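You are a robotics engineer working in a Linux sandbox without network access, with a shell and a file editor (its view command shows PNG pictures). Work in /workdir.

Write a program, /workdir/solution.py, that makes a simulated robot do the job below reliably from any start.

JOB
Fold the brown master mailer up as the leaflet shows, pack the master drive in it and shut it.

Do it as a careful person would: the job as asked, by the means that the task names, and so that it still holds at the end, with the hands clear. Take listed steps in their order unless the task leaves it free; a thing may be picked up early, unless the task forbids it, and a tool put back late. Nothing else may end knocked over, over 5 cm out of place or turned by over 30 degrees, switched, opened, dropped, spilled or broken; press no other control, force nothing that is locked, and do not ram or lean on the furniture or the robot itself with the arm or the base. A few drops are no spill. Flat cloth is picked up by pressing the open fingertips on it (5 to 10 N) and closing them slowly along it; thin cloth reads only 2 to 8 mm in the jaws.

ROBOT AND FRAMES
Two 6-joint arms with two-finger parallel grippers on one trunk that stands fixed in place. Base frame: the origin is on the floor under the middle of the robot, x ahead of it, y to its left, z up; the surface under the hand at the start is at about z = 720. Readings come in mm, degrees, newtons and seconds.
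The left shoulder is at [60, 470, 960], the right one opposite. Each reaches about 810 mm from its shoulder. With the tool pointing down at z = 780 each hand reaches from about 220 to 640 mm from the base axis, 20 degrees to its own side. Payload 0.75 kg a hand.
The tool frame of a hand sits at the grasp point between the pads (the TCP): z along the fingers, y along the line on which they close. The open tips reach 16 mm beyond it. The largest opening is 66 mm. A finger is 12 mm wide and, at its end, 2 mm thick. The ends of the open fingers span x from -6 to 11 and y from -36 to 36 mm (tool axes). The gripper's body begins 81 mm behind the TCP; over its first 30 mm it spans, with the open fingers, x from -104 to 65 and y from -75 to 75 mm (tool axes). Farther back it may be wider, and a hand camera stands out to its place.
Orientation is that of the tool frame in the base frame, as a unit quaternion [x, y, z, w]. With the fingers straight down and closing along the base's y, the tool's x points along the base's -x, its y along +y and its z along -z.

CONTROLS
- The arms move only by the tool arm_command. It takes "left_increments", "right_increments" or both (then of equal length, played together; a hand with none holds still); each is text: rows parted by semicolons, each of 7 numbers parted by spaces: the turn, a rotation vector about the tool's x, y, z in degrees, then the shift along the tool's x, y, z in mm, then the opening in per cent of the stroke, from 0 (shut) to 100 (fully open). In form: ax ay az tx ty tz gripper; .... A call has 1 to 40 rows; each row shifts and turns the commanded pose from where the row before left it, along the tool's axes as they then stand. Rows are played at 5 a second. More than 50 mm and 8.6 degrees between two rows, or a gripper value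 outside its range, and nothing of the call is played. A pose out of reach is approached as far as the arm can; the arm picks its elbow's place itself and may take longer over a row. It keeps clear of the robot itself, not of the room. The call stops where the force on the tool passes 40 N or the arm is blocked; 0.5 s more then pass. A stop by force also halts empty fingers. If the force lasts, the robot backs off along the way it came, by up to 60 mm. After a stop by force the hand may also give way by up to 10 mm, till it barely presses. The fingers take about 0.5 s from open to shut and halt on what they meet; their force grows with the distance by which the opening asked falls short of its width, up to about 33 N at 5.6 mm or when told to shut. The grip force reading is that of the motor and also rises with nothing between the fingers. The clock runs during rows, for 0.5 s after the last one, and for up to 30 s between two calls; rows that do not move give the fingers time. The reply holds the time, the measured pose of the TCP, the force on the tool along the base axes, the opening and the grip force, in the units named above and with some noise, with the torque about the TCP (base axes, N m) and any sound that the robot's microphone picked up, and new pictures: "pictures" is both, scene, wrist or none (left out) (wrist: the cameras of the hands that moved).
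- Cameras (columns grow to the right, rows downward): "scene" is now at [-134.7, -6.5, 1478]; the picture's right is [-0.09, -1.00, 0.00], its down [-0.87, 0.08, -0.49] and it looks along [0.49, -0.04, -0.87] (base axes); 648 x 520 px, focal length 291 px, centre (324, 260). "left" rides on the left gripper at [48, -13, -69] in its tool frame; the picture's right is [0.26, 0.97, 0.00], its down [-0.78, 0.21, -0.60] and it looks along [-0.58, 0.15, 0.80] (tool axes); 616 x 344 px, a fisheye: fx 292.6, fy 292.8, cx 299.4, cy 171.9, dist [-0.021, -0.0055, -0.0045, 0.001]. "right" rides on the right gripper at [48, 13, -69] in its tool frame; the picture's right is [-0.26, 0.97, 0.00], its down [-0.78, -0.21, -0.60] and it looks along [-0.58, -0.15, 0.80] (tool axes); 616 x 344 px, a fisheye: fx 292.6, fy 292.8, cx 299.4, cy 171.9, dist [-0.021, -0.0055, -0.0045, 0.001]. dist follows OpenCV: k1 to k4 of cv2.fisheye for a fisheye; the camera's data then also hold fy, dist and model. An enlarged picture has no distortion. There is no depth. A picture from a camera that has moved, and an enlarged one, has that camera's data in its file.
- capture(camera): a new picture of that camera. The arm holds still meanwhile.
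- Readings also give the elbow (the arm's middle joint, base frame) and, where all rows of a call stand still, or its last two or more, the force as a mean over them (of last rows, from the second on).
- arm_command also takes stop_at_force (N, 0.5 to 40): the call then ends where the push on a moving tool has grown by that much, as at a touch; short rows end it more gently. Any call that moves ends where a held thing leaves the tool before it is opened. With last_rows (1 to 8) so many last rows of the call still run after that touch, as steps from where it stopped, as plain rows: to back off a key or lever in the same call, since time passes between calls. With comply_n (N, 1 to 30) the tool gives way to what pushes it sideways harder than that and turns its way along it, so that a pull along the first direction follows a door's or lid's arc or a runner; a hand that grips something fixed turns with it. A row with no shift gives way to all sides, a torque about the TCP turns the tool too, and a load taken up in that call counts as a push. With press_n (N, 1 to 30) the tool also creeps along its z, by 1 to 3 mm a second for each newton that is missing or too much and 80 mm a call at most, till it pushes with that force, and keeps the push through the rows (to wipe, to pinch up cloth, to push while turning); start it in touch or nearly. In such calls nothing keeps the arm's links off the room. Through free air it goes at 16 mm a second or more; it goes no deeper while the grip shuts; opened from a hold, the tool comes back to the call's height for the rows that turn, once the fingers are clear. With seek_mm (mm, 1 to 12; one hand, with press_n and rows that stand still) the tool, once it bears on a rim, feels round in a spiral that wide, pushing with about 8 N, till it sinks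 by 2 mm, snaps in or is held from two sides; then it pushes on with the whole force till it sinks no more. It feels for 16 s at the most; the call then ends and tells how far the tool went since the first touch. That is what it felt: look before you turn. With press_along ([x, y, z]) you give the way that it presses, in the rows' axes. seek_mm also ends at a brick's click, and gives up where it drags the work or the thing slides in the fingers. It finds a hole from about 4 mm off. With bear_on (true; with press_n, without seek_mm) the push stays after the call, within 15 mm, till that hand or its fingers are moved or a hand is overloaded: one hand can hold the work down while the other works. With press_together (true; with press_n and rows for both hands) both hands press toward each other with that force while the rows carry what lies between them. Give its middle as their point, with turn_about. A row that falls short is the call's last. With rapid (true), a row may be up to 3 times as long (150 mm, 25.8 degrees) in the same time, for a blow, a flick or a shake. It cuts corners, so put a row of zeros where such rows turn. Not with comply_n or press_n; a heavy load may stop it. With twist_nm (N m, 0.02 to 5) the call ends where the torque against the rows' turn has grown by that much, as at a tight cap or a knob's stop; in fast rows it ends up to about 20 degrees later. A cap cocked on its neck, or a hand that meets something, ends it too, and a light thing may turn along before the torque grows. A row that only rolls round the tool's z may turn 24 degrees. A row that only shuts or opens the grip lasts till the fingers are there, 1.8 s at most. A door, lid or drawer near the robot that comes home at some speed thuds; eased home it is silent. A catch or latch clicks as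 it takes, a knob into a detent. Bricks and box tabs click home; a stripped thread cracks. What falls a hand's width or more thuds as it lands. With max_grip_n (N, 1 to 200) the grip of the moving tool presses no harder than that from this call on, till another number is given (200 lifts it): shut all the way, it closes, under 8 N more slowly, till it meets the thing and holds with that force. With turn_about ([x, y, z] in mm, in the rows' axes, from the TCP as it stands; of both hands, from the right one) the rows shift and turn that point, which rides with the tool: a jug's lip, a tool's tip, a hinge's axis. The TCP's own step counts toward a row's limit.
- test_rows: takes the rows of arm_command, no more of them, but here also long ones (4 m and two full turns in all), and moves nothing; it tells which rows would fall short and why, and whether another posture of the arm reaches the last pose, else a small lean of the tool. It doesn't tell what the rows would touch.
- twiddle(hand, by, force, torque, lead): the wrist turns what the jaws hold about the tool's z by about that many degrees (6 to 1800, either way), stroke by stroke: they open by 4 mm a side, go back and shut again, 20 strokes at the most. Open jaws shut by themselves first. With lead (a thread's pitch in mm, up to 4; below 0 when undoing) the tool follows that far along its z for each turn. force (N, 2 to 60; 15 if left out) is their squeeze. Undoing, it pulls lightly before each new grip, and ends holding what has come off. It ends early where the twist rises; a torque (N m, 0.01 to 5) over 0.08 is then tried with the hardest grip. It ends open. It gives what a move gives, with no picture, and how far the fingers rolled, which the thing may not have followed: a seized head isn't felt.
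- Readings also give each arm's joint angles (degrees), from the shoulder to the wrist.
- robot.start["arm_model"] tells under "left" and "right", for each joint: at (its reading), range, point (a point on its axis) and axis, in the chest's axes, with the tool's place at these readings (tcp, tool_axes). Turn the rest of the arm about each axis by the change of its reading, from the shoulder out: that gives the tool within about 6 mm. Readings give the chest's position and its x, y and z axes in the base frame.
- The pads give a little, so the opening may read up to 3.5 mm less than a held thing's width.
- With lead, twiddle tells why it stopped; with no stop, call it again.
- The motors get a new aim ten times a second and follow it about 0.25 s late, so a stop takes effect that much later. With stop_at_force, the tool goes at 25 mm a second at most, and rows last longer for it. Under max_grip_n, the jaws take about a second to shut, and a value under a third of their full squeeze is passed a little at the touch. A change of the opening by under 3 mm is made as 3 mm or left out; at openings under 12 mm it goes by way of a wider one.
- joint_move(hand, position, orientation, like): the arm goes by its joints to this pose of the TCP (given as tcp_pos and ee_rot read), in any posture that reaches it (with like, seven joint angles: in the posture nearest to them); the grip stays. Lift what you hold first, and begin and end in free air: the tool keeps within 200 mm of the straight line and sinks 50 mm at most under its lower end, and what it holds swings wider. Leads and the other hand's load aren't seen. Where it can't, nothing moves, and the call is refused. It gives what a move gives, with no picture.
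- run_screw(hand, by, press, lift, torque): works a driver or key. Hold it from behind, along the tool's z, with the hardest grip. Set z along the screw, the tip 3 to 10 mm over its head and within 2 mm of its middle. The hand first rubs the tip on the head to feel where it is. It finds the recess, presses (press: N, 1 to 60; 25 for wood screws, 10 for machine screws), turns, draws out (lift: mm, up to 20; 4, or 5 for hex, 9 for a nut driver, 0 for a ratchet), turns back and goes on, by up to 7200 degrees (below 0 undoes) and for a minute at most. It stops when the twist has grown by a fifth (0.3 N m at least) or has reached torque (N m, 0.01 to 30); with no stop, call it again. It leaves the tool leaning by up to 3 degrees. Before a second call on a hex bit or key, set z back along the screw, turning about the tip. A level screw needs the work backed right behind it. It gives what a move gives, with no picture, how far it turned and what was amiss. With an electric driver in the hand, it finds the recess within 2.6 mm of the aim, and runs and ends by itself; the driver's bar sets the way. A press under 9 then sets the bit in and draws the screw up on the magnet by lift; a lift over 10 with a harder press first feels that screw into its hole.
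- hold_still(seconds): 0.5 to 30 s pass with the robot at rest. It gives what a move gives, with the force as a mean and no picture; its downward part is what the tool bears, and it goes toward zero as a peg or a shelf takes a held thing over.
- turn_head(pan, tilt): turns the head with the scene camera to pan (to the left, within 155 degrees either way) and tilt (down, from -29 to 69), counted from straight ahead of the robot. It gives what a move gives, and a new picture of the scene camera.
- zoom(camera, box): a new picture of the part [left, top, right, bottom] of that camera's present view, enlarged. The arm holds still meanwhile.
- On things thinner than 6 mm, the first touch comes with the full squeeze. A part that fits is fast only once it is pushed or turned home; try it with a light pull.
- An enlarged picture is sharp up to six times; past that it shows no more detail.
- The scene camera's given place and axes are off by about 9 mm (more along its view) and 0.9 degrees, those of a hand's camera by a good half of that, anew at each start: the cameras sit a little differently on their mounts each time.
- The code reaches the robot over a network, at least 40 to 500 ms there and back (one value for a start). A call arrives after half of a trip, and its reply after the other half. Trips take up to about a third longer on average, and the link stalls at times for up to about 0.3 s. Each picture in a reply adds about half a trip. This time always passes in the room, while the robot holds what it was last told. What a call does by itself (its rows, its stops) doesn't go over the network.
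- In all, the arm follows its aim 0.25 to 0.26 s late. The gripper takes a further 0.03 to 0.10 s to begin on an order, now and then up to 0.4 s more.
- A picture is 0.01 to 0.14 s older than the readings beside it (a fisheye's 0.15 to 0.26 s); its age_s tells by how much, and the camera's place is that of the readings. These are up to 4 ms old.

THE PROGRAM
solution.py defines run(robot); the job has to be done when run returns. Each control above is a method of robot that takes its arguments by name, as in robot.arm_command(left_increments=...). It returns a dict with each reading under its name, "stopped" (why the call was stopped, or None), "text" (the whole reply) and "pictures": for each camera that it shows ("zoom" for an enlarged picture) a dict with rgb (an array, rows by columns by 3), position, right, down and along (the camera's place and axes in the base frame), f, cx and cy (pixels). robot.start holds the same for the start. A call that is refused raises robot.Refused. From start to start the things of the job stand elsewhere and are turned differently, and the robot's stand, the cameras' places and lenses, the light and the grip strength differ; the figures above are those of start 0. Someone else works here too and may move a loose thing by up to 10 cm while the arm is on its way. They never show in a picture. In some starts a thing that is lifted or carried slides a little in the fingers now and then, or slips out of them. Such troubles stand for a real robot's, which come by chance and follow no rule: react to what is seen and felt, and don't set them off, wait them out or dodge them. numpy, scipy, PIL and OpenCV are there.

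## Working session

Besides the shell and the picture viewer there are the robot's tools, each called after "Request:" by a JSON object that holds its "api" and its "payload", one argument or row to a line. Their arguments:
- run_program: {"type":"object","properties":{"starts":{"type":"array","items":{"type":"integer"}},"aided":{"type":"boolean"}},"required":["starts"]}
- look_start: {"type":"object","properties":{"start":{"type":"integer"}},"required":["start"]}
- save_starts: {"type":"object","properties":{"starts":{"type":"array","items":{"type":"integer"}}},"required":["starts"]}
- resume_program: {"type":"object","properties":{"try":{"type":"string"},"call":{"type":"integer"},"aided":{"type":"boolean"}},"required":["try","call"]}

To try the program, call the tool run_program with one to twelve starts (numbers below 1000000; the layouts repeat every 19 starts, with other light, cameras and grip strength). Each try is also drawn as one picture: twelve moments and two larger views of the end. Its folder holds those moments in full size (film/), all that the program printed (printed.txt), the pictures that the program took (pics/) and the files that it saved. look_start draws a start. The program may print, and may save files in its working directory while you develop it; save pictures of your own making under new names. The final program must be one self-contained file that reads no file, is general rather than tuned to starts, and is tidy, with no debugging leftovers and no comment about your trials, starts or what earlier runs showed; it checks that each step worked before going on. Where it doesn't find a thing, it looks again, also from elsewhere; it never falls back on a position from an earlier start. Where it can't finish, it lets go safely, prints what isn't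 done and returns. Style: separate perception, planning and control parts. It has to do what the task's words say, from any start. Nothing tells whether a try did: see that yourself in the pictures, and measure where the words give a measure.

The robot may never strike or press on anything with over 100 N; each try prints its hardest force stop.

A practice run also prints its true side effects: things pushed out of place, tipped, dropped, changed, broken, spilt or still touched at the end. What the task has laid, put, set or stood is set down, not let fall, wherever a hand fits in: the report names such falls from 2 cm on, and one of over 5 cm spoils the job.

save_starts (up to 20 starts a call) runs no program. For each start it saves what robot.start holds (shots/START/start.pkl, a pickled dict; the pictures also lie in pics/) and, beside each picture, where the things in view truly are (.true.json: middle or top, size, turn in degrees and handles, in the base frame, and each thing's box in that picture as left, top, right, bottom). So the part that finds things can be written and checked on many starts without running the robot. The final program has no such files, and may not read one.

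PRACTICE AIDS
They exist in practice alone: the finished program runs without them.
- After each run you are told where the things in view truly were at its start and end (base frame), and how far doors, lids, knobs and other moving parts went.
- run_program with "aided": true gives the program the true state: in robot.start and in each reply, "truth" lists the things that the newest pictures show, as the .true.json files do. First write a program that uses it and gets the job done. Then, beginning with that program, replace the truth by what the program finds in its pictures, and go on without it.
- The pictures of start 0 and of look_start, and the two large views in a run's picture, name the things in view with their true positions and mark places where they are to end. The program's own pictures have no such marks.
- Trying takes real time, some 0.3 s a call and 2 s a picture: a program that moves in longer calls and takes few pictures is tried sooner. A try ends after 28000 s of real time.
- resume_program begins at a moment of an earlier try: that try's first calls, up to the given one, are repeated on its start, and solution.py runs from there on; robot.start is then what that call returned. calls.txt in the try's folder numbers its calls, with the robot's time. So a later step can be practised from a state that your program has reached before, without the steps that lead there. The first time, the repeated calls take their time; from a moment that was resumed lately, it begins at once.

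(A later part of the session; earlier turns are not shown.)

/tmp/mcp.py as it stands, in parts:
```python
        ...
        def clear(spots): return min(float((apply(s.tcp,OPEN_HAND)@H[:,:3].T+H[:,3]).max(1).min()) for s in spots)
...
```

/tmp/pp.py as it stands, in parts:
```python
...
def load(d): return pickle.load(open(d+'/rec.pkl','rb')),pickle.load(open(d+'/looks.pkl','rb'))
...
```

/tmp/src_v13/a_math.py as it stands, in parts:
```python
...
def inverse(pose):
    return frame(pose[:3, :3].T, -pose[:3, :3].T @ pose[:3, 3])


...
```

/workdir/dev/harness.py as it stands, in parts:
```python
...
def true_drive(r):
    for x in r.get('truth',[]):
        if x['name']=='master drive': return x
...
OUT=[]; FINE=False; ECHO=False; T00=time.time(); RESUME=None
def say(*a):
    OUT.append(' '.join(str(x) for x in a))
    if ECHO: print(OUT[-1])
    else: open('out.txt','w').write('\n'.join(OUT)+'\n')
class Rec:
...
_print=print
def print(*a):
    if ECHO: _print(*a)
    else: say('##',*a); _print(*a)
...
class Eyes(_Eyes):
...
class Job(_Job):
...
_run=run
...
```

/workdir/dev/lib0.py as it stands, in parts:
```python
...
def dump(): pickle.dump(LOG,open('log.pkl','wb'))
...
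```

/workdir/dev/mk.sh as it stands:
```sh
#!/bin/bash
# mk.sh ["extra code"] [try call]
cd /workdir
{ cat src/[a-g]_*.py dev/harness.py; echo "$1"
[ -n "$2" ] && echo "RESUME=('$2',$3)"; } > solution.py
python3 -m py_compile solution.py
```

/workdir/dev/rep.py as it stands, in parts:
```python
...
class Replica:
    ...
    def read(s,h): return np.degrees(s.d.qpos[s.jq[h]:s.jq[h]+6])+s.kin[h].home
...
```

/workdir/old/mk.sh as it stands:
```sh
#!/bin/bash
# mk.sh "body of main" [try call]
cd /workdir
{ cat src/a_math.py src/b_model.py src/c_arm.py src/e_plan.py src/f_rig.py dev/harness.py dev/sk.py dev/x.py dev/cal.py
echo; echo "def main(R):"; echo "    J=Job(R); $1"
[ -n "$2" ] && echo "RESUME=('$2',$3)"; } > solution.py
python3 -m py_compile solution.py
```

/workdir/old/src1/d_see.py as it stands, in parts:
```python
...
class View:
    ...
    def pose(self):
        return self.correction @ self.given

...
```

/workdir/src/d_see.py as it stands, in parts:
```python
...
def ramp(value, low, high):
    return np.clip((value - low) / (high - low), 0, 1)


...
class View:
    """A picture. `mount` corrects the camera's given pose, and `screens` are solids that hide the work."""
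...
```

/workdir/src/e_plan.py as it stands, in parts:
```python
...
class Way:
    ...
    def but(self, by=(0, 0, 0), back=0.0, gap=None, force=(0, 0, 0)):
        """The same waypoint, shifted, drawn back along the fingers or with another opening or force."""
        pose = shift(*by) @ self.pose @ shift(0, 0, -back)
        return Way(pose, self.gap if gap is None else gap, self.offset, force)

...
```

```bash
cd /workdir && cat dev/harness.py; cat /tmp/o.sh; cat /tmp/ends.py; sed -n '/^def tipping_over/,/^def /p' src/e_plan.py; cat /tmp/fc.py
```

```text
# ---- development harness: logging, truth-based eyes, record/resume ----
import sys, pickle, time, glob
np.set_printoptions(precision=1,suppress=True,linewidth=220)
_TN={'front':'front wall','back':'back wall','lid':'lid','tuck':'tuck flap','front ear':'front ear','back ear':'back ear','outer':'outer wall','top':'wall top','inner':'inner wall','wing':'lid wing'}
_AB={'front':'F','back':'B','lid':'lid','tuck':'tuck','front ear':'fe','back ear':'be','outer':'o','top':'t','inner':'i','wing':'w'}
def _tn(n): return 'brown master mailer '+(_TN[n] if isinstance(n,str) else HAND[n[1]]+' '+_TN[n[0]])
def ab(n): return _AB[n] if isinstance(n,str) else HAND[n[1]][0]+_AB[n[0]]
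def true_angles(r):
    T={x['name']:x for x in r.get('truth',[])}
    return {n:T[_tn(n)]['now'] for n in PANELS if n!='base' and _tn(n) in T}
def true_drive(r):
    for x in r.get('truth',[]):
        if x['name']=='master drive': return x
def true_pose(r,known={}):
    T={x['name']:x for x in r.get('truth',[])}; A={**known,**true_angles(r)}; P=[];Q=[]; b=T.get('brown master mailer')
    if b: P.append((0,0)); Q.append(b['centre'][:2])
    for n,(par,p,_,_) in PANELS.items():
        if par is None or _tn(n) not in T or n[0]=='wing': continue
        q=par; ok=True
        while q!='base': ok&=q in A; q=PANELS[q][0]
        if ok: P.append(panel_point(par,A,p[0],{'back ear':83.5,'front ear':-83.5}.get(n[0],p[1]),MID)[:2]); Q.append(T[_tn(n)]['pivot'][:2])
    if len(P)<2 and not b: return None
    P=np.array(P,float);Q=np.array(Q,float); p=P-P.mean(0); q=Q-Q.mean(0); y=np.radians(b['yaw']) if b else 0; w=3e3 if b else 0
    yaw=np.degrees(np.arctan2((p[:,0]*q[:,1]-p[:,1]*q[:,0]).sum()+w*np.sin(y),(p*q).sum()+w*np.cos(y)))
    return on_table(*(Q.mean(0)-turn((0,0,1),yaw)[:2,:2]@P.mean(0)),yaw)
OUT=[]; FINE=False; ECHO=False; T00=time.time(); RESUME=None
def say(*a):
    OUT.append(' '.join(str(x) for x in a))
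    if ECHO: print(OUT[-1])
    else: open('out.txt','w').write('\n'.join(OUT)+'\n')
class Rec:
    def __init__(s,robot):
        s._r=robot; s.Refused=robot.Refused; s._old=[]; s.rig=None; s.A={}; s.shown={}; s.P=None; s.ptxt=''
        if RESUME and not ECHO: s._old=pickle.load(open(glob.glob('/workdir/runs/'+RESUME[0]+'*/rec.pkl')[0],'rb'))[:RESUME[1]+1]
        s.start=s._old[0][2] if s._old else robot.start; s._log=[('start',{},s.start)]
    def note(s,i,name,kw,r):
        f=sys._getframe(2)
        while f.f_code.co_name in ('go','swing','together','play','wait','look','locate','picture','<lambda>','_look','track','looking_round'): f=f.f_back
        s.A.update(true_angles(r)); P=true_pose(r,s.A); s.P=s.P if P is None else P; t='%d %.0f %s'%(i,r.get('time',0),f.f_code.co_name if name=='arm_command' else name[:4])
        if s.P is not None:
            b=[x for x in r.get('truth',[]) if x['name']=='brown master mailer']
            p=' (%.0f %.0f %.0f%s)'%(s.P[0,3],s.P[1,3],yaw_of(s.P),' t%g'%b[0]['tilt'] if b and b[0]['tilt'] else '')
            if p!=s.ptxt: t+=p; s.ptxt=p
        for n,a in s.A.items():
            if abs(a-s.shown.get(n,0))>=1.5: t+=' %s=%.0f'%(ab(n),a); s.shown[n]=a
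        for sd,h in HAND.items():
            if s.rig and h+'_increments' in kw:
                arm=s.rig.arms[sd]; M=arm.model.chain(arm.joints(r))[0]; I=inverse(s.rig.work if s.P is None else s.P); v=lambda x:' '.join(('%.1f' if FINE else '%.0f')%(a+1e-9) for a in x).replace('-0 ','0 ')
                t+=' |%s %s e %s F %s o%.0f'%(h[0],v(apply(I@M,arm.way.contact)),v(I[:3,:3]@(apply(M,arm.way.contact)-arm.way.tip)),v(-I[:3,:3]@r[h+'_wrist_force']),r[h+'_opening'])
        x=' '.join(l for l in r.get('text','').split('\n') if not l.startswith(('left_','right_','chest','head','time','left joints allow','right joints allow','stops so far','taken')))
        if name!='zoom': say(t,'' if 'of its own' in x else x[:200])
    def __getattr__(s,name):
        def f(**kw):
            i=len(s._log)
            if i<len(s._old):
                assert s._old[i][0]==name,(i,name,s._old[i][0]); r=s._old[i][2]
                if s._old[i][1]!=kw: say('!! differs',i)
            else:
                try: r=getattr(s._r,name)(**kw)
                except s.Refused as e: r=dict(refused=str(e))
            s._log.append((name,kw,r))
            if 'refused' in r: say('REFUSED',r['refused']); raise s.Refused(r['refused'])
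            s.note(i,name,kw,r); return r
        return f

_print=print
def print(*a):
    if ECHO: _print(*a)
    else: say('##',*a); _print(*a)
LOOKS=[]
_Eyes=Eyes
class Eyes(_Eyes):
    def track(s,pose):
        R=s.robot; before=dict(s.angles); worked=dict(s.expected); out=_Eyes.track(s,pose); share,p,A,_=out
        LOOKS.append(dict(i=len(R._log)-1,pose=pose,before=before,angles={**before,**worked},worked=worked,out=(p,A,share),mount=s.mount,screens=s.screens(),P=R.P,A=dict(R.A),pal=vars(s.palette),clutter=list(s.clutter)))
        if R.P is not None:
            d=inverse(R.P)@p
            say('   see %d sh %.2f d(%.1f %.1f %.1f)'%(len(R._log)-1,share,d[0,3],d[1,3],yaw_of(d)),' '.join('%s %.0f/%.0f'%(ab(n),A[n],R.A.get(n,0)) for n in A if n in worked or (n in('back','lid') and abs(A[n]-R.A.get(n,0))>3)))
        else: say('   see %d sh %.2f (%.0f %.0f %.0f)'%(len(R._log)-1,share,p[0,3],p[1,3],yaw_of(p)),' '.join('%s %.0f'%(ab(n),A[n]) for n in A if n in worked or n in('back','lid')))
        return out
    def measure_by_edge(s,name): _Eyes.measure_by_edge(s,name); say('   edge',ab(name),s.angles[name],s.robot.A.get(name))
    def top_is_even(s):
        r=_Eyes.top_is_even(s); say('   even',r,[round(float(s.view.roughness(apply(s.pose,block(steps(u-4,u+4,2),steps(-42,42,1),[WALL+CARD]))).reshape(5,-1).mean(0).max()),2) for u in (-64,64)]); return r
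    def drive_near(s,guess,height=0.):
        p=_Eyes.drive_near(s,guess,height); d=true_drive(s.robot._log[-1][2])
        say('   drive',None if p is None else '%.1f %.1f %.0f'%(p[0,3],p[1,3],wrap(yaw_of(p),180)),d and (d['centre'],wrap(d['yaw'],180),d['tilt'])); return p
_Cal=Calibration
class Calibration(_Cal):
    def fit(s,reach):
        t=time.process_time(); n=_Cal.fit(s,reach); tips=np.vstack(hand_solids(0)[:2])
        say('   cal',n,s.x,np.array([apply(s.tool(s.x,sd,q),tips)[:,2].min()-z for sd,q,z in s.touches]),'%.1fs'%(time.process_time()-t)); return n
class TruthEyes:
    def __init__(s,robot,screens): s.R=robot; s.pose=None; s.angles={n:0. for n in PANELS if n!='base'}
    def look(s): s.R.capture(camera='scene'); s.angles.update(s.R.A); s.pose=s.R.P
    def expect(s,a): pass
    def measure_by_edge(s,n): pass
    def top_is_even(s): return True
    def crowding(s,p): return 0
    def find_drive(s): d=true_drive(s.R.capture(camera='scene')); return on_table(*d['centre'][:2],d['yaw'])
    def drive_near(s,guess,height=0): return s.find_drive()
    drive_is_inside=_Eyes.drive_is_inside
_Job=Job
class Job(_Job):
    def __init__(s,robot): _Job.__init__(s,robot); robot.rig=s.rig; globals()['J']=s
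    def steps(s): return _Job.steps(s)[FIRST:LAST]
FIRST=0; LAST=None
_run=run
def run(robot):
    R=Rec(robot)
    try: _run(R)
    except Exception:
        import traceback; say(traceback.format_exc()); raise
    finally:
        if not ECHO: pickle.dump(R._log,open('rec.pkl','wb')); pickle.dump(LOOKS,open('looks.pkl','wb'))
_dfh=Eyes.drive_from_hand
def _dfh2(s,tool,drive):
    o=_dfh(s,tool,drive); say('   hand',o); return o
Eyes.drive_from_hand=_dfh2
awk "/^$2 /,0" runs/$1*/out.txt | sed 's/DROPPED.*centre/DROPPED/' | grep -vE "draw_back|rise|withdraw" | cut -c1-170; ls runs/$1*/pics | grep png | tr '\n' ' '
import sys,glob,os
from PIL import Image,ImageDraw
runs=sorted(glob.glob('runs/%s_*'%sys.argv[1]))
W,H=324,260
im=Image.new('RGB',(W*4,H*((len(runs)+1)//2)))
for i,r in enumerate(runs):
    p=sorted(glob.glob(r+'/pics/*_zoom.png'))
    for k,f in enumerate((p[-4],p[-1])):
        t=Image.open(f).convert('RGB').resize((W,H),Image.LANCZOS)
        ImageDraw.Draw(t).text((4,4),r.split('start')[1]+(' packed' if k==0 else ' end'),fill=(255,255,0))
        im.paste(t,(((i%2)*2+k)*W,(i//2)*H))
im.save('/tmp/ends.png')
def tipping_over(grip, obstacles):
    """From a grip on a drive that stands on its long edge: one finger tips it flat, to the side that has room."""
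    across, high = 44 * unit(grip.pose[:3, 1] * (1, 1, 0)), grip.but(by=36 * UP)

    def cost(by):
        return risk([grip.but(by=by)], obstacles) + np.linalg.norm(grip.tip + by - BENCH[:3, 3]) / 10

    return grip, high, high.but(by=min((across, -across), key=cost))


# ---- The back wall, raised by the left wing of the lid

WING = ("wing", LEFT)


def beside_wing(away, z, force=(0, 0, 0)):
_carry=Job.carry; NF=[0]
def _c(s,*path):
    if len(path)>2 and len(path)!=3 and NF[0]==0:
        NF[0]=1
        mid=path[0].towards(path[1],(158-DROP_U)/158)
        s.rig.go(RIGHT,path[0].but(gap=0),mid.but(gap=0),speed=100)
        s.rig.go(RIGHT,mid.but(gap=66),mid.but(gap=66))
        s.rig.go(RIGHT,mid.but(gap=66,by=40*UP))
        r=s.rig.robot.zoom(camera='scene',box=[200,150,480,375]); say('   DROPPED',true_drive(r))
        raise Trouble('injected slip')
    _carry(s,*path)
Job.carry=_c
LAST=12
_pd=Eyes.propped_drive
def _p(s):
    if NF[0]==0: return None
    d=_pd(s); t=true_drive(s.robot._log[-1][2])
    say('   propped',None if d is None else (apply(d,(0,0,10.5)),np.degrees(np.arcsin(d[2,0])).round(),yaw_of(d).round()),t and (t['centre'],t['tilt'],t['yaw'])); return d
Eyes.propped_drive=_p
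```

```bash
cd /workdir && cat > /tmp/fg2.py <<'E'
_ce=Job.centred; NG=[0]
def _c(s,pick,drive):
    p=_ce(s,pick,drive)
    if len(s.rig.robot._log)<200 or NG[0]: return p
    NG[0]=1; a=p.pose[:3,1]*(1,1,0); a=a*np.sign(a[0]); say('   inject',a)
    return p.but(by=OFFX*a)
Job.centred=_c
_note=Rec.note
def _n(s,i,name,kw,r):
    _note(s,i,name,kw,r); d=true_drive(r)
    if d and i>200 and 'right_increments' in kw: OUT[-1]+=' D %s y%d t%d'%(d['centre'],d['yaw'],d['tilt'])
Rec.note=_n
LAST=12
E
dev/mk.sh "$(cat /tmp/fg2.py; echo OFFX=-7)" && grep -n "drive\|hand" runs/081_start5002/out.txt | tail -12 | cut -c1-200
```

```text
grep: runs/081_start5002/out.txt: No such file or directory
```

Request:
{"api": "run_program", "payload": {
  "starts": [5002,5003],
  "aided": true
}}

```text
start 5002: the program ran to its end; ended at 624 s after 235 calls; force stops 0; side effects: none; picture: runs/083_start5002/film.png
truly, at the start (base frame, mm): brown master mailer middle [351.0, -3.0, 721.0], turned -66.0 degrees; master drive middle [392.0, -247.0, 730.0], turned 13.0 degrees; brown master mailer inside top [355.0, -2.0, 723.0], turned -66.0 degrees; brown master mailer left outer wall middle [305.0, 102.0, 721.0], turned to -0.0 degrees (shut 90.0, open 0.0); brown master mailer left back ear middle [382.0, 130.0, 721.0], turned to 0.0 degrees (shut 90.0, open 0.0); microphone sleeve middle [450.0, -445.0, 768.0], turned -90.0 degrees; brown master mailer left wall top middle [293.0, 129.0, 721.0], turned to 0.0 degrees (shut 90.0, open 0.0); brown master mailer back wall middle [427.0, 30.0, 721.0], turned to -0.0 degrees (shut 90.0, open 0.0); brown master mailer left inner wall middle [281.0, 156.0, 721.0], turned to 0.0 degrees (shut 90.0, open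 0.0); brown master mailer left front ear middle [232.0, 64.0, 721.0], turned to -0.0 degrees (shut 90.0, open 0.0); brown master mailer front wall middle [276.0, -37.0, 721.0], turned to 0.0 degrees (shut 90.0, open 0.0); brown master mailer left lid wing middle [464.0, 151.0, 721.0], turned to 0.0 degrees (shut 90.0, open 0.0); microphone capsule middle [360.0, -445.0, 745.0], turned -90.0 degrees; microphone grille middle [270.0, -445.0, 753.0], turned -90.0 degrees; brown master mailer lid middle [502.0, 63.0, 721.0], turned to -0.0 degrees (shut 90.0, open 0.0); brown master mailer right outer wall middle [398.0, -109.0, 721.0], turned to -0.0 degrees (shut 90.0, open 0.0)
truly, at the end (base frame, mm): brown master mailer middle [357.0, 50.0, 721.0], turned -88.0 degrees; master drive middle [360.0, 47.0, 733.0], turned 92.0 degrees; brown master mailer inside top [361.0, 50.0, 723.0], turned -88.0 degrees; brown master mailer left lid wing middle [437.0, 127.0, 828.0], turned to 100.2 degrees (shut 90.0, open 0.0); brown master mailer left wall top middle [354.0, 135.0, 775.0], turned to 79.5 degrees (shut 90.0, open 0.0); microphone grille middle [270.0, -445.0, 753.0], turned -90.0 degrees; brown master mailer left outer wall middle [354.0, 139.0, 748.0], turned to 89.6 degrees (shut 90.0, open 0.0); brown master mailer left front ear middle [323.0, 134.0, 747.0], turned to 89.5 degrees (shut 90.0, open 0.0); microphone capsule middle [360.0, -445.0, 745.0], turned -90.0 degrees; brown master mailer left inner wall middle [354.0, 132.0, 750.0], turned to 99.6 degrees (shut 90.0, open 0.0); microphone sleeve middle [450.0, -445.0, 768.0], turned -90.0 degrees; brown master mailer left back ear middle [386.0, 137.0, 747.0], turned to 89.5 degrees (shut 90.0,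 open 0.0); brown master mailer right wall top middle [361.0, -35.0, 775.0], turned to 80.4 degrees (shut 90.0, open 0.0); brown master mailer right lid wing middle [442.0, -19.0, 828.0], turned to 102.5 degrees (shut 90.0, open 0.0); brown master mailer right front ear middle [329.0, -36.0, 747.0], turned to 89.5 degrees (shut 90.0, open 0.0); brown master mailer right outer wall middle [361.0, -38.0, 748.0], turned to 89.5 degrees (shut 90.0, open 0.0)
truly, parts that move: brown master mailer left outer wall turns from 90 (shut) to 0 (open) degrees: -0 at the start, -0.1 to 90.5 on the way, 89.6 at the end; brown master mailer left back ear turns from 90 (shut) to 0 (open) degrees: 0 at the start, -31.2 to 161.3 on the way, 89.5 at the end; brown master mailer left wall top turns from 90 (shut) to 0 (open) degrees: 0 at the start, 0 to 99.5 on the way, 79.5 at the end; brown master mailer back wall turns from 90 (shut) to 0 (open) degrees: -0 at the start, -0.1 to 92.4 on the way, 89.1 at the end; brown master mailer left inner wall turns from 90 (shut) to 0 (open) degrees: 0 at the start, 0 to 101.7 on the way, 99.6 at the end; brown master mailer left front ear turns from 90 (shut) to 0 (open) degrees: -0 at the start, -22.4 to 158.6 on the way, 89.5 at the end; brown master mailer front wall turns from 90 (shut) to 0 (open) degrees: 0 at the start, -0.1 to 146.2 on the way, 90.1 at the end; brown master mailer left lid wing turns from 90 (shut) to 0 (open) degrees: 0 at the start, -35.4 to 172 on the way, 100.2 at the end
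The mailer is folded, packed and shut.

start 5003: the program ran to its end; ended at 616 s after 247 calls; force stops 0; side effects: none; picture: runs/083_start5003/film.png
truly, at the start (base frame, mm): brown master mailer middle [278.0, 118.0, 721.0], turned -83.0 degrees; master drive middle [467.0, -90.0, 730.0], turned 107.0 degrees; brown master mailer inside top [282.0, 118.0, 723.0], turned -83.0 degrees; brown master mailer left lid wing middle [432.0, 232.0, 721.0], turned to 0.0 degrees (shut 90.0, open 0.0); brown master mailer left back ear middle [347.0, 236.0, 721.0], turned to 0.0 degrees (shut 90.0, open 0.0); brown master mailer lid middle [442.0, 137.0, 721.0], turned to -0.0 degrees (shut 90.0, open 0.0); brown master mailer back wall middle [361.0, 127.0, 721.0], turned to -0.0 degrees (shut 90.0, open 0.0); brown master mailer left outer wall middle [265.0, 232.0, 721.0], turned to -0.0 degrees (shut 90.0, open 0.0); brown master mailer left wall top middle [262.0, 261.0, 721.0], turned to 0.0 degrees (shut 90.0, open 0.0); brown master mailer tuck flap middle [519.0, 146.0, 721.0], turned to -0.0 degrees (shut 90.0, open 0.0); brown master mailer left inner wall middle [258.0, 291.0, 721.0], turned to 0.0 degrees (shut 90.0, open 0.0); brown master mailer right inner wall middle [299.0, -55.0, 721.0], turned to 0.0 degrees (shut 90.0, open 0.0); brown master mailer right wall top middle [295.0, -26.0, 721.0], turned to 0.0 degrees (shut 90.0, open 0.0); brown master mailer right outer wall middle [292.0, 3.0, 721.0], turned to -0.0 degrees (shut 90.0, open 0.0); brown master mailer right lid wing middle [454.0, 41.0, 721.0], turned to 0.0 degrees (shut 90.0, open 0.0); brown master mailer right front ear middle [210.0, -1.0, 721.0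], turned to -0.0 degrees (shut 90.0, open 0.0)
truly, at the end (base frame, mm): brown master mailer middle [349.0, 41.0, 721.0], turned -90.0 degrees; master drive middle [356.0, 40.0, 733.0], turned 90.0 degrees; brown master mailer inside top [353.0, 41.0, 723.0], turned -90.0 degrees; microphone grille middle [270.0, -295.0, 753.0], turned -90.0 degrees; microphone capsule middle [360.0, -295.0, 745.0], turned -90.0 degrees; microphone sleeve middle [450.0, -295.0, 768.0], turned -90.0 degrees; brown master mailer left lid wing middle [431.0, 115.0, 828.0], turned to 99.3 degrees (shut 90.0, open 0.0); brown master mailer left wall top middle [348.0, 126.0, 775.0], turned to 78.9 degrees (shut 90.0, open 0.0); valve microphone chassis middle [380.0, -435.0, 796.0], turned -90.0 degrees; brown master mailer left outer wall middle [348.0, 130.0, 748.0], turned to 89.6 degrees (shut 90.0, open 0.0); brown master mailer left front ear middle [317.0, 126.0, 747.0], turned to 89.5 degrees (shut 90.0, open 0.0); brown master mailer left inner wall middle [348.0, 123.0, 750.0], turned to 100.2 degrees (shut 90.0, open 0.0); brown master mailer left back ear middle [381.0, 126.0, 747.0], turned to 89.5 degrees (shut 90.0, open 0.0); brown master mailer right wall top middle [349.0, -44.0, 775.0], turned to 80.7 degrees (shut 90.0, open 0.0); brown master mailer right lid wing middle [431.0, -32.0, 828.0], turned to 99.5 degrees (shut 90.0, open 0.0); brown master mailer right outer wall middle [349.0, -47.0, 748.0], turned to 89.5 degrees (shut 90.0, open 0.0)
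truly, parts that move: brown master mailer left lid wing turns from 90 (shut) to 0 (open) degrees: 0 at the start, -34.7 to 172 on the way, 99.3 at the end; brown master mailer left back ear turns from 90 (shut) to 0 (open) degrees: 0 at the start, -39.5 to 161 on the way, 89.5 at the end; brown master mailer lid turns from 90 (shut) to 0 (open) degrees: -0 at the start, -75.5 to 24 on the way, -42.6 at the end; brown master mailer back wall turns from 90 (shut) to 0 (open) degrees: -0 at the start, -0.1 to 92.4 on the way, 89.2 at the end; brown master mailer left outer wall turns from 90 (shut) to 0 (open) degrees: -0 at the start, -0.1 to 90.5 on the way, 89.6 at the end; brown master mailer left wall top turns from 90 (shut) to 0 (open) degrees: 0 at the start, 0 to 99.4 on the way, 78.9 at the end; brown master mailer tuck flap turns from 90 (shut) to 0 (open) degrees: -0 at the start, -0 to 117.6 on the way, 67.7 at the end; brown master mailer left inner wall turns from 90 (shut) to 0 (open) degrees: 0 at the start, 0 to 110.4 on the way, 100.2 at the end
packing the drive: the fingers missed the drive
The mailer is folded, packed and shut.
```

```bash
cd /workdir; for s in 5002 5003; do echo == $s; awk '/inject/{f=1} f' runs/083_start$s/out.txt | head -60 | cut -c1-200; grep -n "hand" runs/083_start$s/out.txt | cut -c1-120; done
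```

```text
== 5002
   inject [ 1.  0. -0.]
224 597 f |r 289 141 16 e -1 15 10 F 0 -5 -10 o66  D [512.0, -242.0, 747.0] y91 t48
225 599 f |r 289 140 18 e -1 19 12 F -1 -6 -12 o66  D [516.0, -242.0, 748.0] y91 t59
226 601 f |r 290 130 2 e -1 -1 -4 F -1 3 -2 o66  D [495.0, -242.0, 730.0] y91 t0
227 603 f |r 289 132 2 e -1 1 -4 F -1 1 -4 o49  D [492.0, -242.0, 730.0] y91 t0
228 606 f |r 156 -7 17 e -1 -3 -6 F 2 -3 3 o49  D [352.0, -110.0, 746.0] y92 t0
   see 229 sh 0.99 d(-0.8 1.6 -0.1) 
230 611 f |r 1 -2 21 e 2 -5 -5 F 1 1 -1 o49  D [355.0, 44.0, 750.0] y92 t1
231 613 f (356 51 -89) |r -2 1 4 e -2 0 -5 F 0 1 -9 o49  D [359.0, 48.0, 733.0] y91 t0
232 617 f (357 50 -88) |r -1 1 113 e 0 1 -1 F 0 0 2 o50  D [360.0, 47.0, 733.0] y92 t0
233 622 f |r 307 -60 236 e -1 -1 -4 F 2 -2 -0 o64  D [360.0, 47.0, 733.0] y92 t0
   see 234 sh 0.99 d(-1.2 1.6 -0.3) 
   drive 361.1 48.5 -88 ([360.0, 47.0, 733.0], -88.0, 0)
## The mailer is folded, packed and shut.
23:   hand [-1.  -4.   0.2]
212:   hand None
== 5003
   inject [ 1. -0. -0.]
215 562 f |r 168 146 17 e 0 12 8 F -2 1 -1 o66  D [503.0, -133.0, 748.0] y91 t59
216 564 f |r 169 142 16 e 1 13 6 F -1 0 -0 o66  D [499.0, -133.0, 749.0] y86 t60
217 566 f |r 169 143 16 e 0 4 7 F -6 9 -11 o66  D [478.0, -132.0, 730.0] y88 t0
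## packing the drive: the fingers missed the drive
218 568 f |l -277 -36 243 e 3 1 3 F -1 -1 -0 o66 
219 569 f |l -294 -38 287 e -1 -1 -1 F -1 -1 3 o66 
220 570 f |l -294 -38 288 e -1 -1 -0 F 0 -1 2 o66 
221 572 f |l -279 -40 239 e 1 -3 -1 F -1 0 -2 o66 
222 573 f |r 168 144 16 e -1 5 7 F -5 6 -9 o66  D [479.0, -131.0, 730.0] y87 t0
223 575 f |r 190 147 53 e 1 0 -1 F 2 -4 2 o66  D [479.0, -131.0, 730.0] y87 t0
224 576 f |r 189 149 151 e 0 1 1 F 1 -1 3 o66  D [479.0, -131.0, 730.0] y87 t0
225 580 f (352 41 -89) |r 301 -44 240 e 1 3 0 F 2 -3 -1 o66  D [479.0, -131.0, 730.0] y87 t0
   see 226 sh 0.93 d(-6.6 5.8 0.2) lid -47/-43
227 582 f |l -279 -41 236 e 1 -4 -4 F 1 0 -1 o66 |r 301 -44 240 e 1 2 0 F 1 -2 -0 o66  D [479.0, -131.0, 730.0] y87 t0
   see 228 sh 0.93 d(-6.6 5.8 0.2) lid -48/-43
   drive None ([479.0, -131.0, 730.0], 87.0, 0)
   drive 486.6 -122.2 88 ([479.0, -131.0, 730.0], 87.0, 0)
   drive 486.6 -122.2 88 ([479.0, -131.0, 730.0], 87.0, 0)
235 591 f (351 41 -89) |r 165 138 122 e -1 5 2 F -4 3 -0 o51  D [479.0, -131.0, 730.0] y87 t0
236 592 f |r 167 135 54 e 2 2 -1 F 0 1 -1 o66  D [479.0, -131.0, 730.0] y87 t0
   hand [-0.5 -0.1 -0.1]
238 595 f |r 168 133 8 e 2 1 -2 F -3 2 -2 o66  D [479.0, -131.0, 730.0] y87 t0
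239 596 f |r 166 134 8 e 1 1 -2 F 0 1 -4 o51  D [480.0, -130.0, 731.0] y87 t1
240 599 f |r 152 0 24 e 1 -1 -3 F 3 -2 4 o51  D [347.0, -118.0, 747.0] y91 t1
   see 241 sh 0.94 d(-6.3 5.9 0.4) lid -48/-43
242 604 f |r -2 7 23 e 4 0 -7 F -2 0 0 o51  D [353.0, 36.0, 746.0] y90 t1
243 606 f (352 42 -89) |r -5 9 10 e 0 2 -3 F -2 2 -7 o51  D [356.0, 41.0, 733.0] y91 t1
244 609 f (349 41 -90) |r -8 12 119 e -1 2 1 F 0 -1 2 o50  D [356.0, 40.0, 733.0] y90 t0
245 614 f |r 300 -41 239 e 0 -1 -1 F 2 -3 0 o65  D [356.0, 40.0, 733.0] y90 t0
   see 246 sh 0.98 d(-6.8 6.0 0.4) lid -47/-43
   drive 361.4 46.5 -89 ([356.0, 40.0, 733.0], -90.0, 0)
## The mailer is folded, packed and shut.
23:   hand [ 0.1  0.2 -1. ]
204:   hand [ 1.7 -0.7 -0.3]
226:   hand [-0.5 -0.1 -0.1]
```

```bash
cd /workdir && sed -n 200,216p runs/083_start5002/out.txt | cut -c1-200; ls runs/083_start5002/pics | tail -24; cat /tmp/t.py; cat /tmp/mont.py
```

```text
207 566 hold 
208 570 f (356 50 -88 t1) B=89 lid=-43 tuck=68 |r 36 106 195 e -1 -1 -5 F 5 -4 1 o40  D [496.0, -242.0, 730.0] y91 t0
209 572 f |r 147 77 216 e 1 0 -4 F 3 -3 1 o40  D [496.0, -242.0, 730.0] y91 t0
   see 210 sh 0.98 d(-1.5 2.1 -0.4) lid -48/-43 tuck 72/68
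211 576 f (355 50 -89) |l -138 -33 121 e 2 2 -3 F -4 -2 2 o36 
212 583 f |l -268 -39 241 e 3 1 1 F 0 0 2 o64 |r 307 -53 237 e -2 -2 -3 F 2 -2 1 o64  D [496.0, -242.0, 730.0] y91 t0
   see 213 sh 0.99 d(-1.1 1.6 -0.1) lid -46/-43
   drive None ([496.0, -242.0, 730.0], -89.0, 0)
   drive 494.0 -237.4 -90 ([496.0, -242.0, 730.0], -89.0, 0)
   drive 494.0 -237.4 -90 ([496.0, -242.0, 730.0], -89.0, 0)
220 593 f |r 289 133 114 e -1 0 -2 F -2 4 -0 o51  D [496.0, -242.0, 730.0] y91 t0
221 594 f |r 289 131 47 e -1 -2 -4 F 0 -1 -0 o66  D [496.0, -242.0, 730.0] y91 t0
   hand None
   drive 494.2 -237.7 -90 ([496.0, -242.0, 730.0], -89.0, 0)
   inject [ 1.  0. -0.]
224 597 f |r 289 141 16 e -1 15 10 F 0 -5 -10 o66  D [512.0, -242.0, 747.0] y91 t48
225 599 f |r 289 140 18 e -1 19 12 F -1 -6 -12 o66  D [516.0, -242.0, 748.0] y91 t59
256_zoom.json
256_zoom.png
257_zoom.json
257_zoom.png
258_zoom.json
258_zoom.png
259_zoom.json
259_zoom.png
260_zoom.json
260_zoom.png
261_zoom.json
261_zoom.png
262_zoom.json
262_zoom.png
266_zoom.json
266_zoom.png
267_zoom.json
267_zoom.png
273_zoom.json
273_zoom.png
278_zoom.json
278_zoom.png
279_zoom.json
279_zoom.png
import glob,pickle
exec('\n\n'.join(open(p).read() for p in sorted(glob.glob('src/[a-g]_*.py'))))
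np.set_printoptions(precision=1,suppress=True)
_f=fit_outline; SH=[]
def fit_outline(*a):
    r=_f(*a); SH.append(round(float(r[1]),2)); return r
for f in sorted(glob.glob('runs/082*/wrist*.pkl')):
    w=pickle.load(open(f,'rb'))
    class R:
        def zoom(s,**k): return {'pictures':{'zoom':w['pic']}}
    e=Eyes(R(),None); d=inverse(w['tool'])@w['drive']; SH.clear()
    print(f[9:],e.drive_from_hand(w['nom'],d),e.drive_from_hand(w['nom'],d@shift(0,7,0)),e.drive_from_hand(w['nom'],d@shift(0,-7,0)),e.drive_from_hand(w['nom'],d@shift(30,0,0)),e.drive_from_hand(w['nom'],d@shift(0,25,0)),e.drive_from_hand(w['nom'],d@turn(UP,12)),SH[0],SH[1::2])
import sys,cv2,numpy as np,glob
d=sys.argv[1]; ns=sys.argv[2:]
ims=[]
for n in ns:
    f=glob.glob(f"{d}/pics/{int(n):03d}_*.png")[0]
    im=cv2.resize(cv2.imread(f),(486,390)); cv2.putText(im,n,(5,25),0,0.8,(0,255,255),2); ims.append(im)
while len(ims)%4: ims.append(np.zeros_like(ims[0]))
cv2.imwrite('/tmp/m.png',np.vstack([np.hstack(ims[i:i+4]) for i in range(0,len(ims),4)]))
```

```bash
cd /workdir && cat > /tmp/t2.py <<'E'
import glob,pickle,sys
exec('\n\n'.join(open(p).read() for p in sorted(glob.glob('src/[a-g]_*.py'))))
np.set_printoptions(precision=1,suppress=True)
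ims=[]
for r in sorted(glob.glob('runs/083*')):
    L=pickle.load(open(r+'/rec.pkl','rb'))
    for i,(n,kw,rep) in enumerate(L):
        if n=='zoom' and kw['camera']=='right':
            im=rep['pictures']['zoom']['rgb'].copy(); print(r,i,im.shape)
            im=cv2.resize(im,(616,344)); cv2.putText(im,r[-4:]+' %d'%i,(5,25),0,0.8,(255,255,0),2); ims.append(im[...,::-1])
while len(ims)%2: ims.append(np.zeros_like(ims[0]))
cv2.imwrite('/tmp/m.png',np.vstack([np.hstack(ims[i:i+2]) for i in range(0,len(ims),2)]))
E
python3 /tmp/t2.py
```

```text
runs/083_start5002 35 (616, 616, 3)
runs/083_start5002 222 (616, 616, 3)
runs/083_start5003 35 (616, 616, 3)
runs/083_start5003 214 (616, 616, 3)
runs/083_start5003 237 (616, 616, 3)
```

View /tmp/m.png

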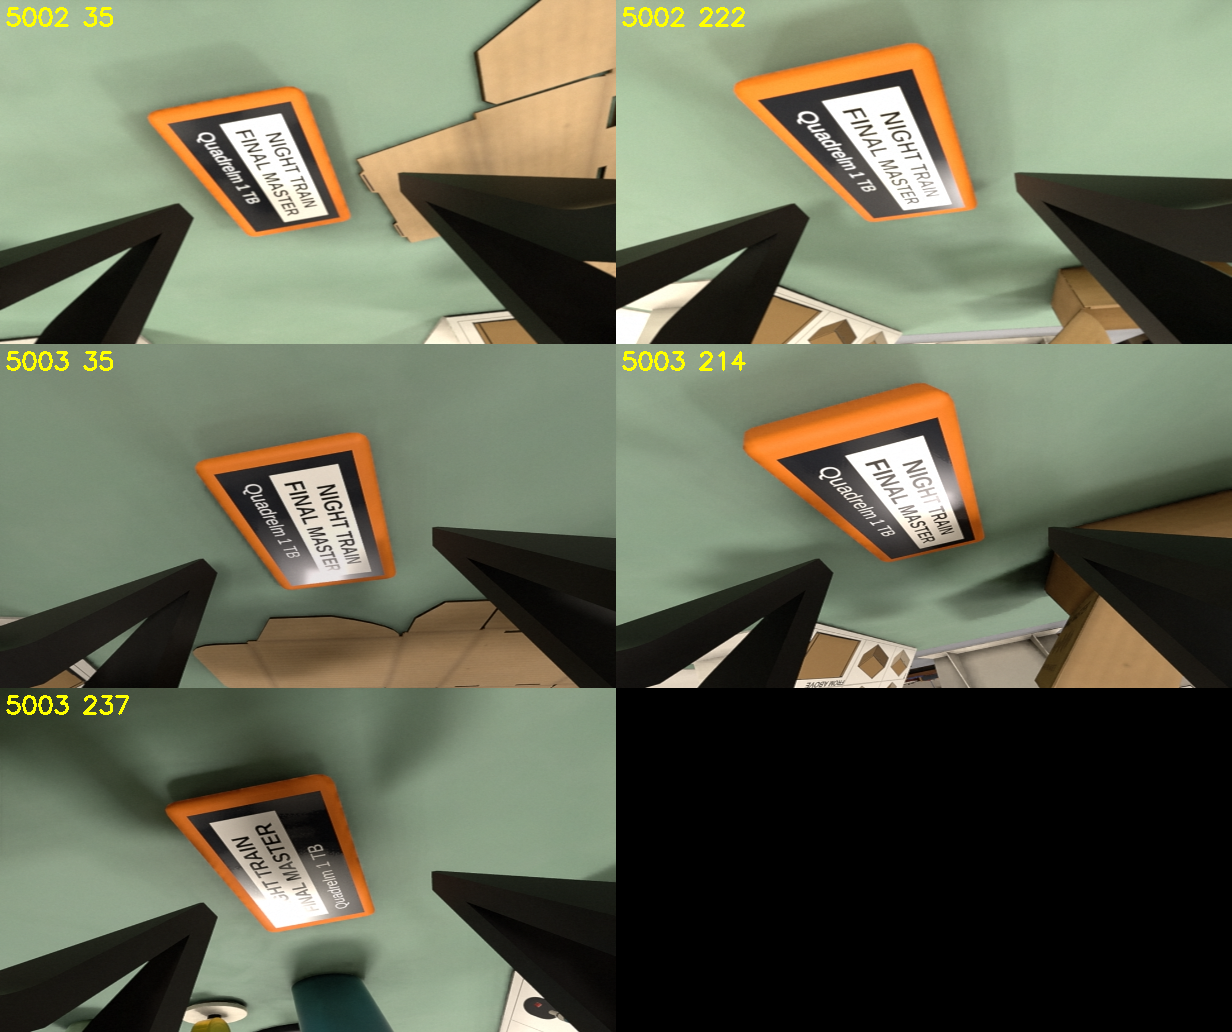

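```bash
cd /workdir && cat > /tmp/rp.py <<'E'
import glob,pickle,sys,os
src='\n\n'.join(open(p).read() for p in sorted(glob.glob('/workdir/src/[a-g]_*.py')))+open('/workdir/dev/harness.py').read()
os.makedirs('/tmp/rp',exist_ok=True); os.chdir('/tmp/rp')
exec(src)
RESUME=(sys.argv[1],int(sys.argv[2]))
class Stop(BaseException): pass
class Rb:
    class Refused(Exception): pass
    start=None
    def __getattr__(s,n):
        def f(**k): raise Stop()
        return f
_f=fit_outline; SH=[]
def fit_outline(*a):
    r=_f(*a); SH.append((r[0].round(1),round(float(r[1]),2))); return r
_d=Eyes.drive_from_hand; K=[0]
def _d2(s,tool,drive):
    SH.clear(); o=_d(s,tool,drive); i=len(s.robot._log)-1; _print(i,o,SH)
    pickle.dump(dict(nom=tool,d=drive,pic=s.robot._log[-1][2]['pictures']['zoom']),open('/tmp/rp/w_%s_%d.pkl'%(sys.argv[1],i),'wb')); return o
Eyes.drive_from_hand=_d2
try: _run(Rec(Rb()))
except Stop: pass
E
time python3 /tmp/rp.py 083_start5002 222
```

```text
35 [-1.  -4.   0.2] [(array([ 5.6, -3.9, -2.8]), 0.64), (array([-1. , -4. ,  0.2]), 0.96)]
222 None [(array([ 5.7, -3.5, -3.3]), 0.63), (array([ 2.7, -2. ,  0.2]), 0.59)]
real	0m23.298s
user	0m22.842s
sys	0m0.212s
```

```bash
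cd /workdir && python3 /tmp/rp.py 083_start5003 237; cat > /tmp/t3.py <<'E'
import glob,pickle
exec('\n\n'.join(open(p).read() for p in sorted(glob.glob('src/[a-g]_*.py'))))
np.set_printoptions(precision=2,suppress=True)
W=[]
for f in sorted(glob.glob('runs/082*/wrist*.pkl')):
    w=pickle.load(open(f,'rb')); W.append((f[9:],w['nom'],inverse(w['tool'])@w['drive'],w['pic']))
for f in sorted(glob.glob('/tmp/rp/w_*.pkl')):
    w=pickle.load(open(f,'rb')); W.append((f[8:],w['nom'],w['d'],w['pic']))
if __name__=='__main__':
    ims=[]
    for n,nom,d,pic in W:
        v=View(pic,np.eye(4))
        a=ramp(v.redness-np.percentile(v.redness,30),0,1.5); b=ramp(v.warmth-np.percentile(v.warmth,30),0,3)
        im=np.hstack([pic['rgb'][...,::-1]]+[cv2.applyColorMap(np.uint8(255*x),cv2.COLORMAP_JET) for x in (a,b)])
        ims.append(cv2.resize(im,(600,200)))
    while len(ims)%3: ims.append(np.zeros_like(ims[0]))
    cv2.imwrite('/tmp/m.png',np.vstack([np.hstack(ims[i:i+3]) for i in range(0,len(ims),3)]))
E
python3 /tmp/t3.py
```

```text
35 [ 0.1  0.2 -1. ] [(array([-0.5,  4.2, -7.3]), 0.68), (array([ 0.1,  0.2, -1. ]), 1.0)]
214 [ 1.7 -0.7 -0.3] [(array([-0.3,  4. , -7.6]), 0.55), (array([ 1.7, -0.7, -0.3]), 1.0)]
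packing the drive: the fingers missed the drive
237 [-0.5 -0.1 -0.1] [(array([ 0.4,  3. , -8.1]), 0.7), (array([-0.5, -0.1, -0.1]), 0.97)]
```

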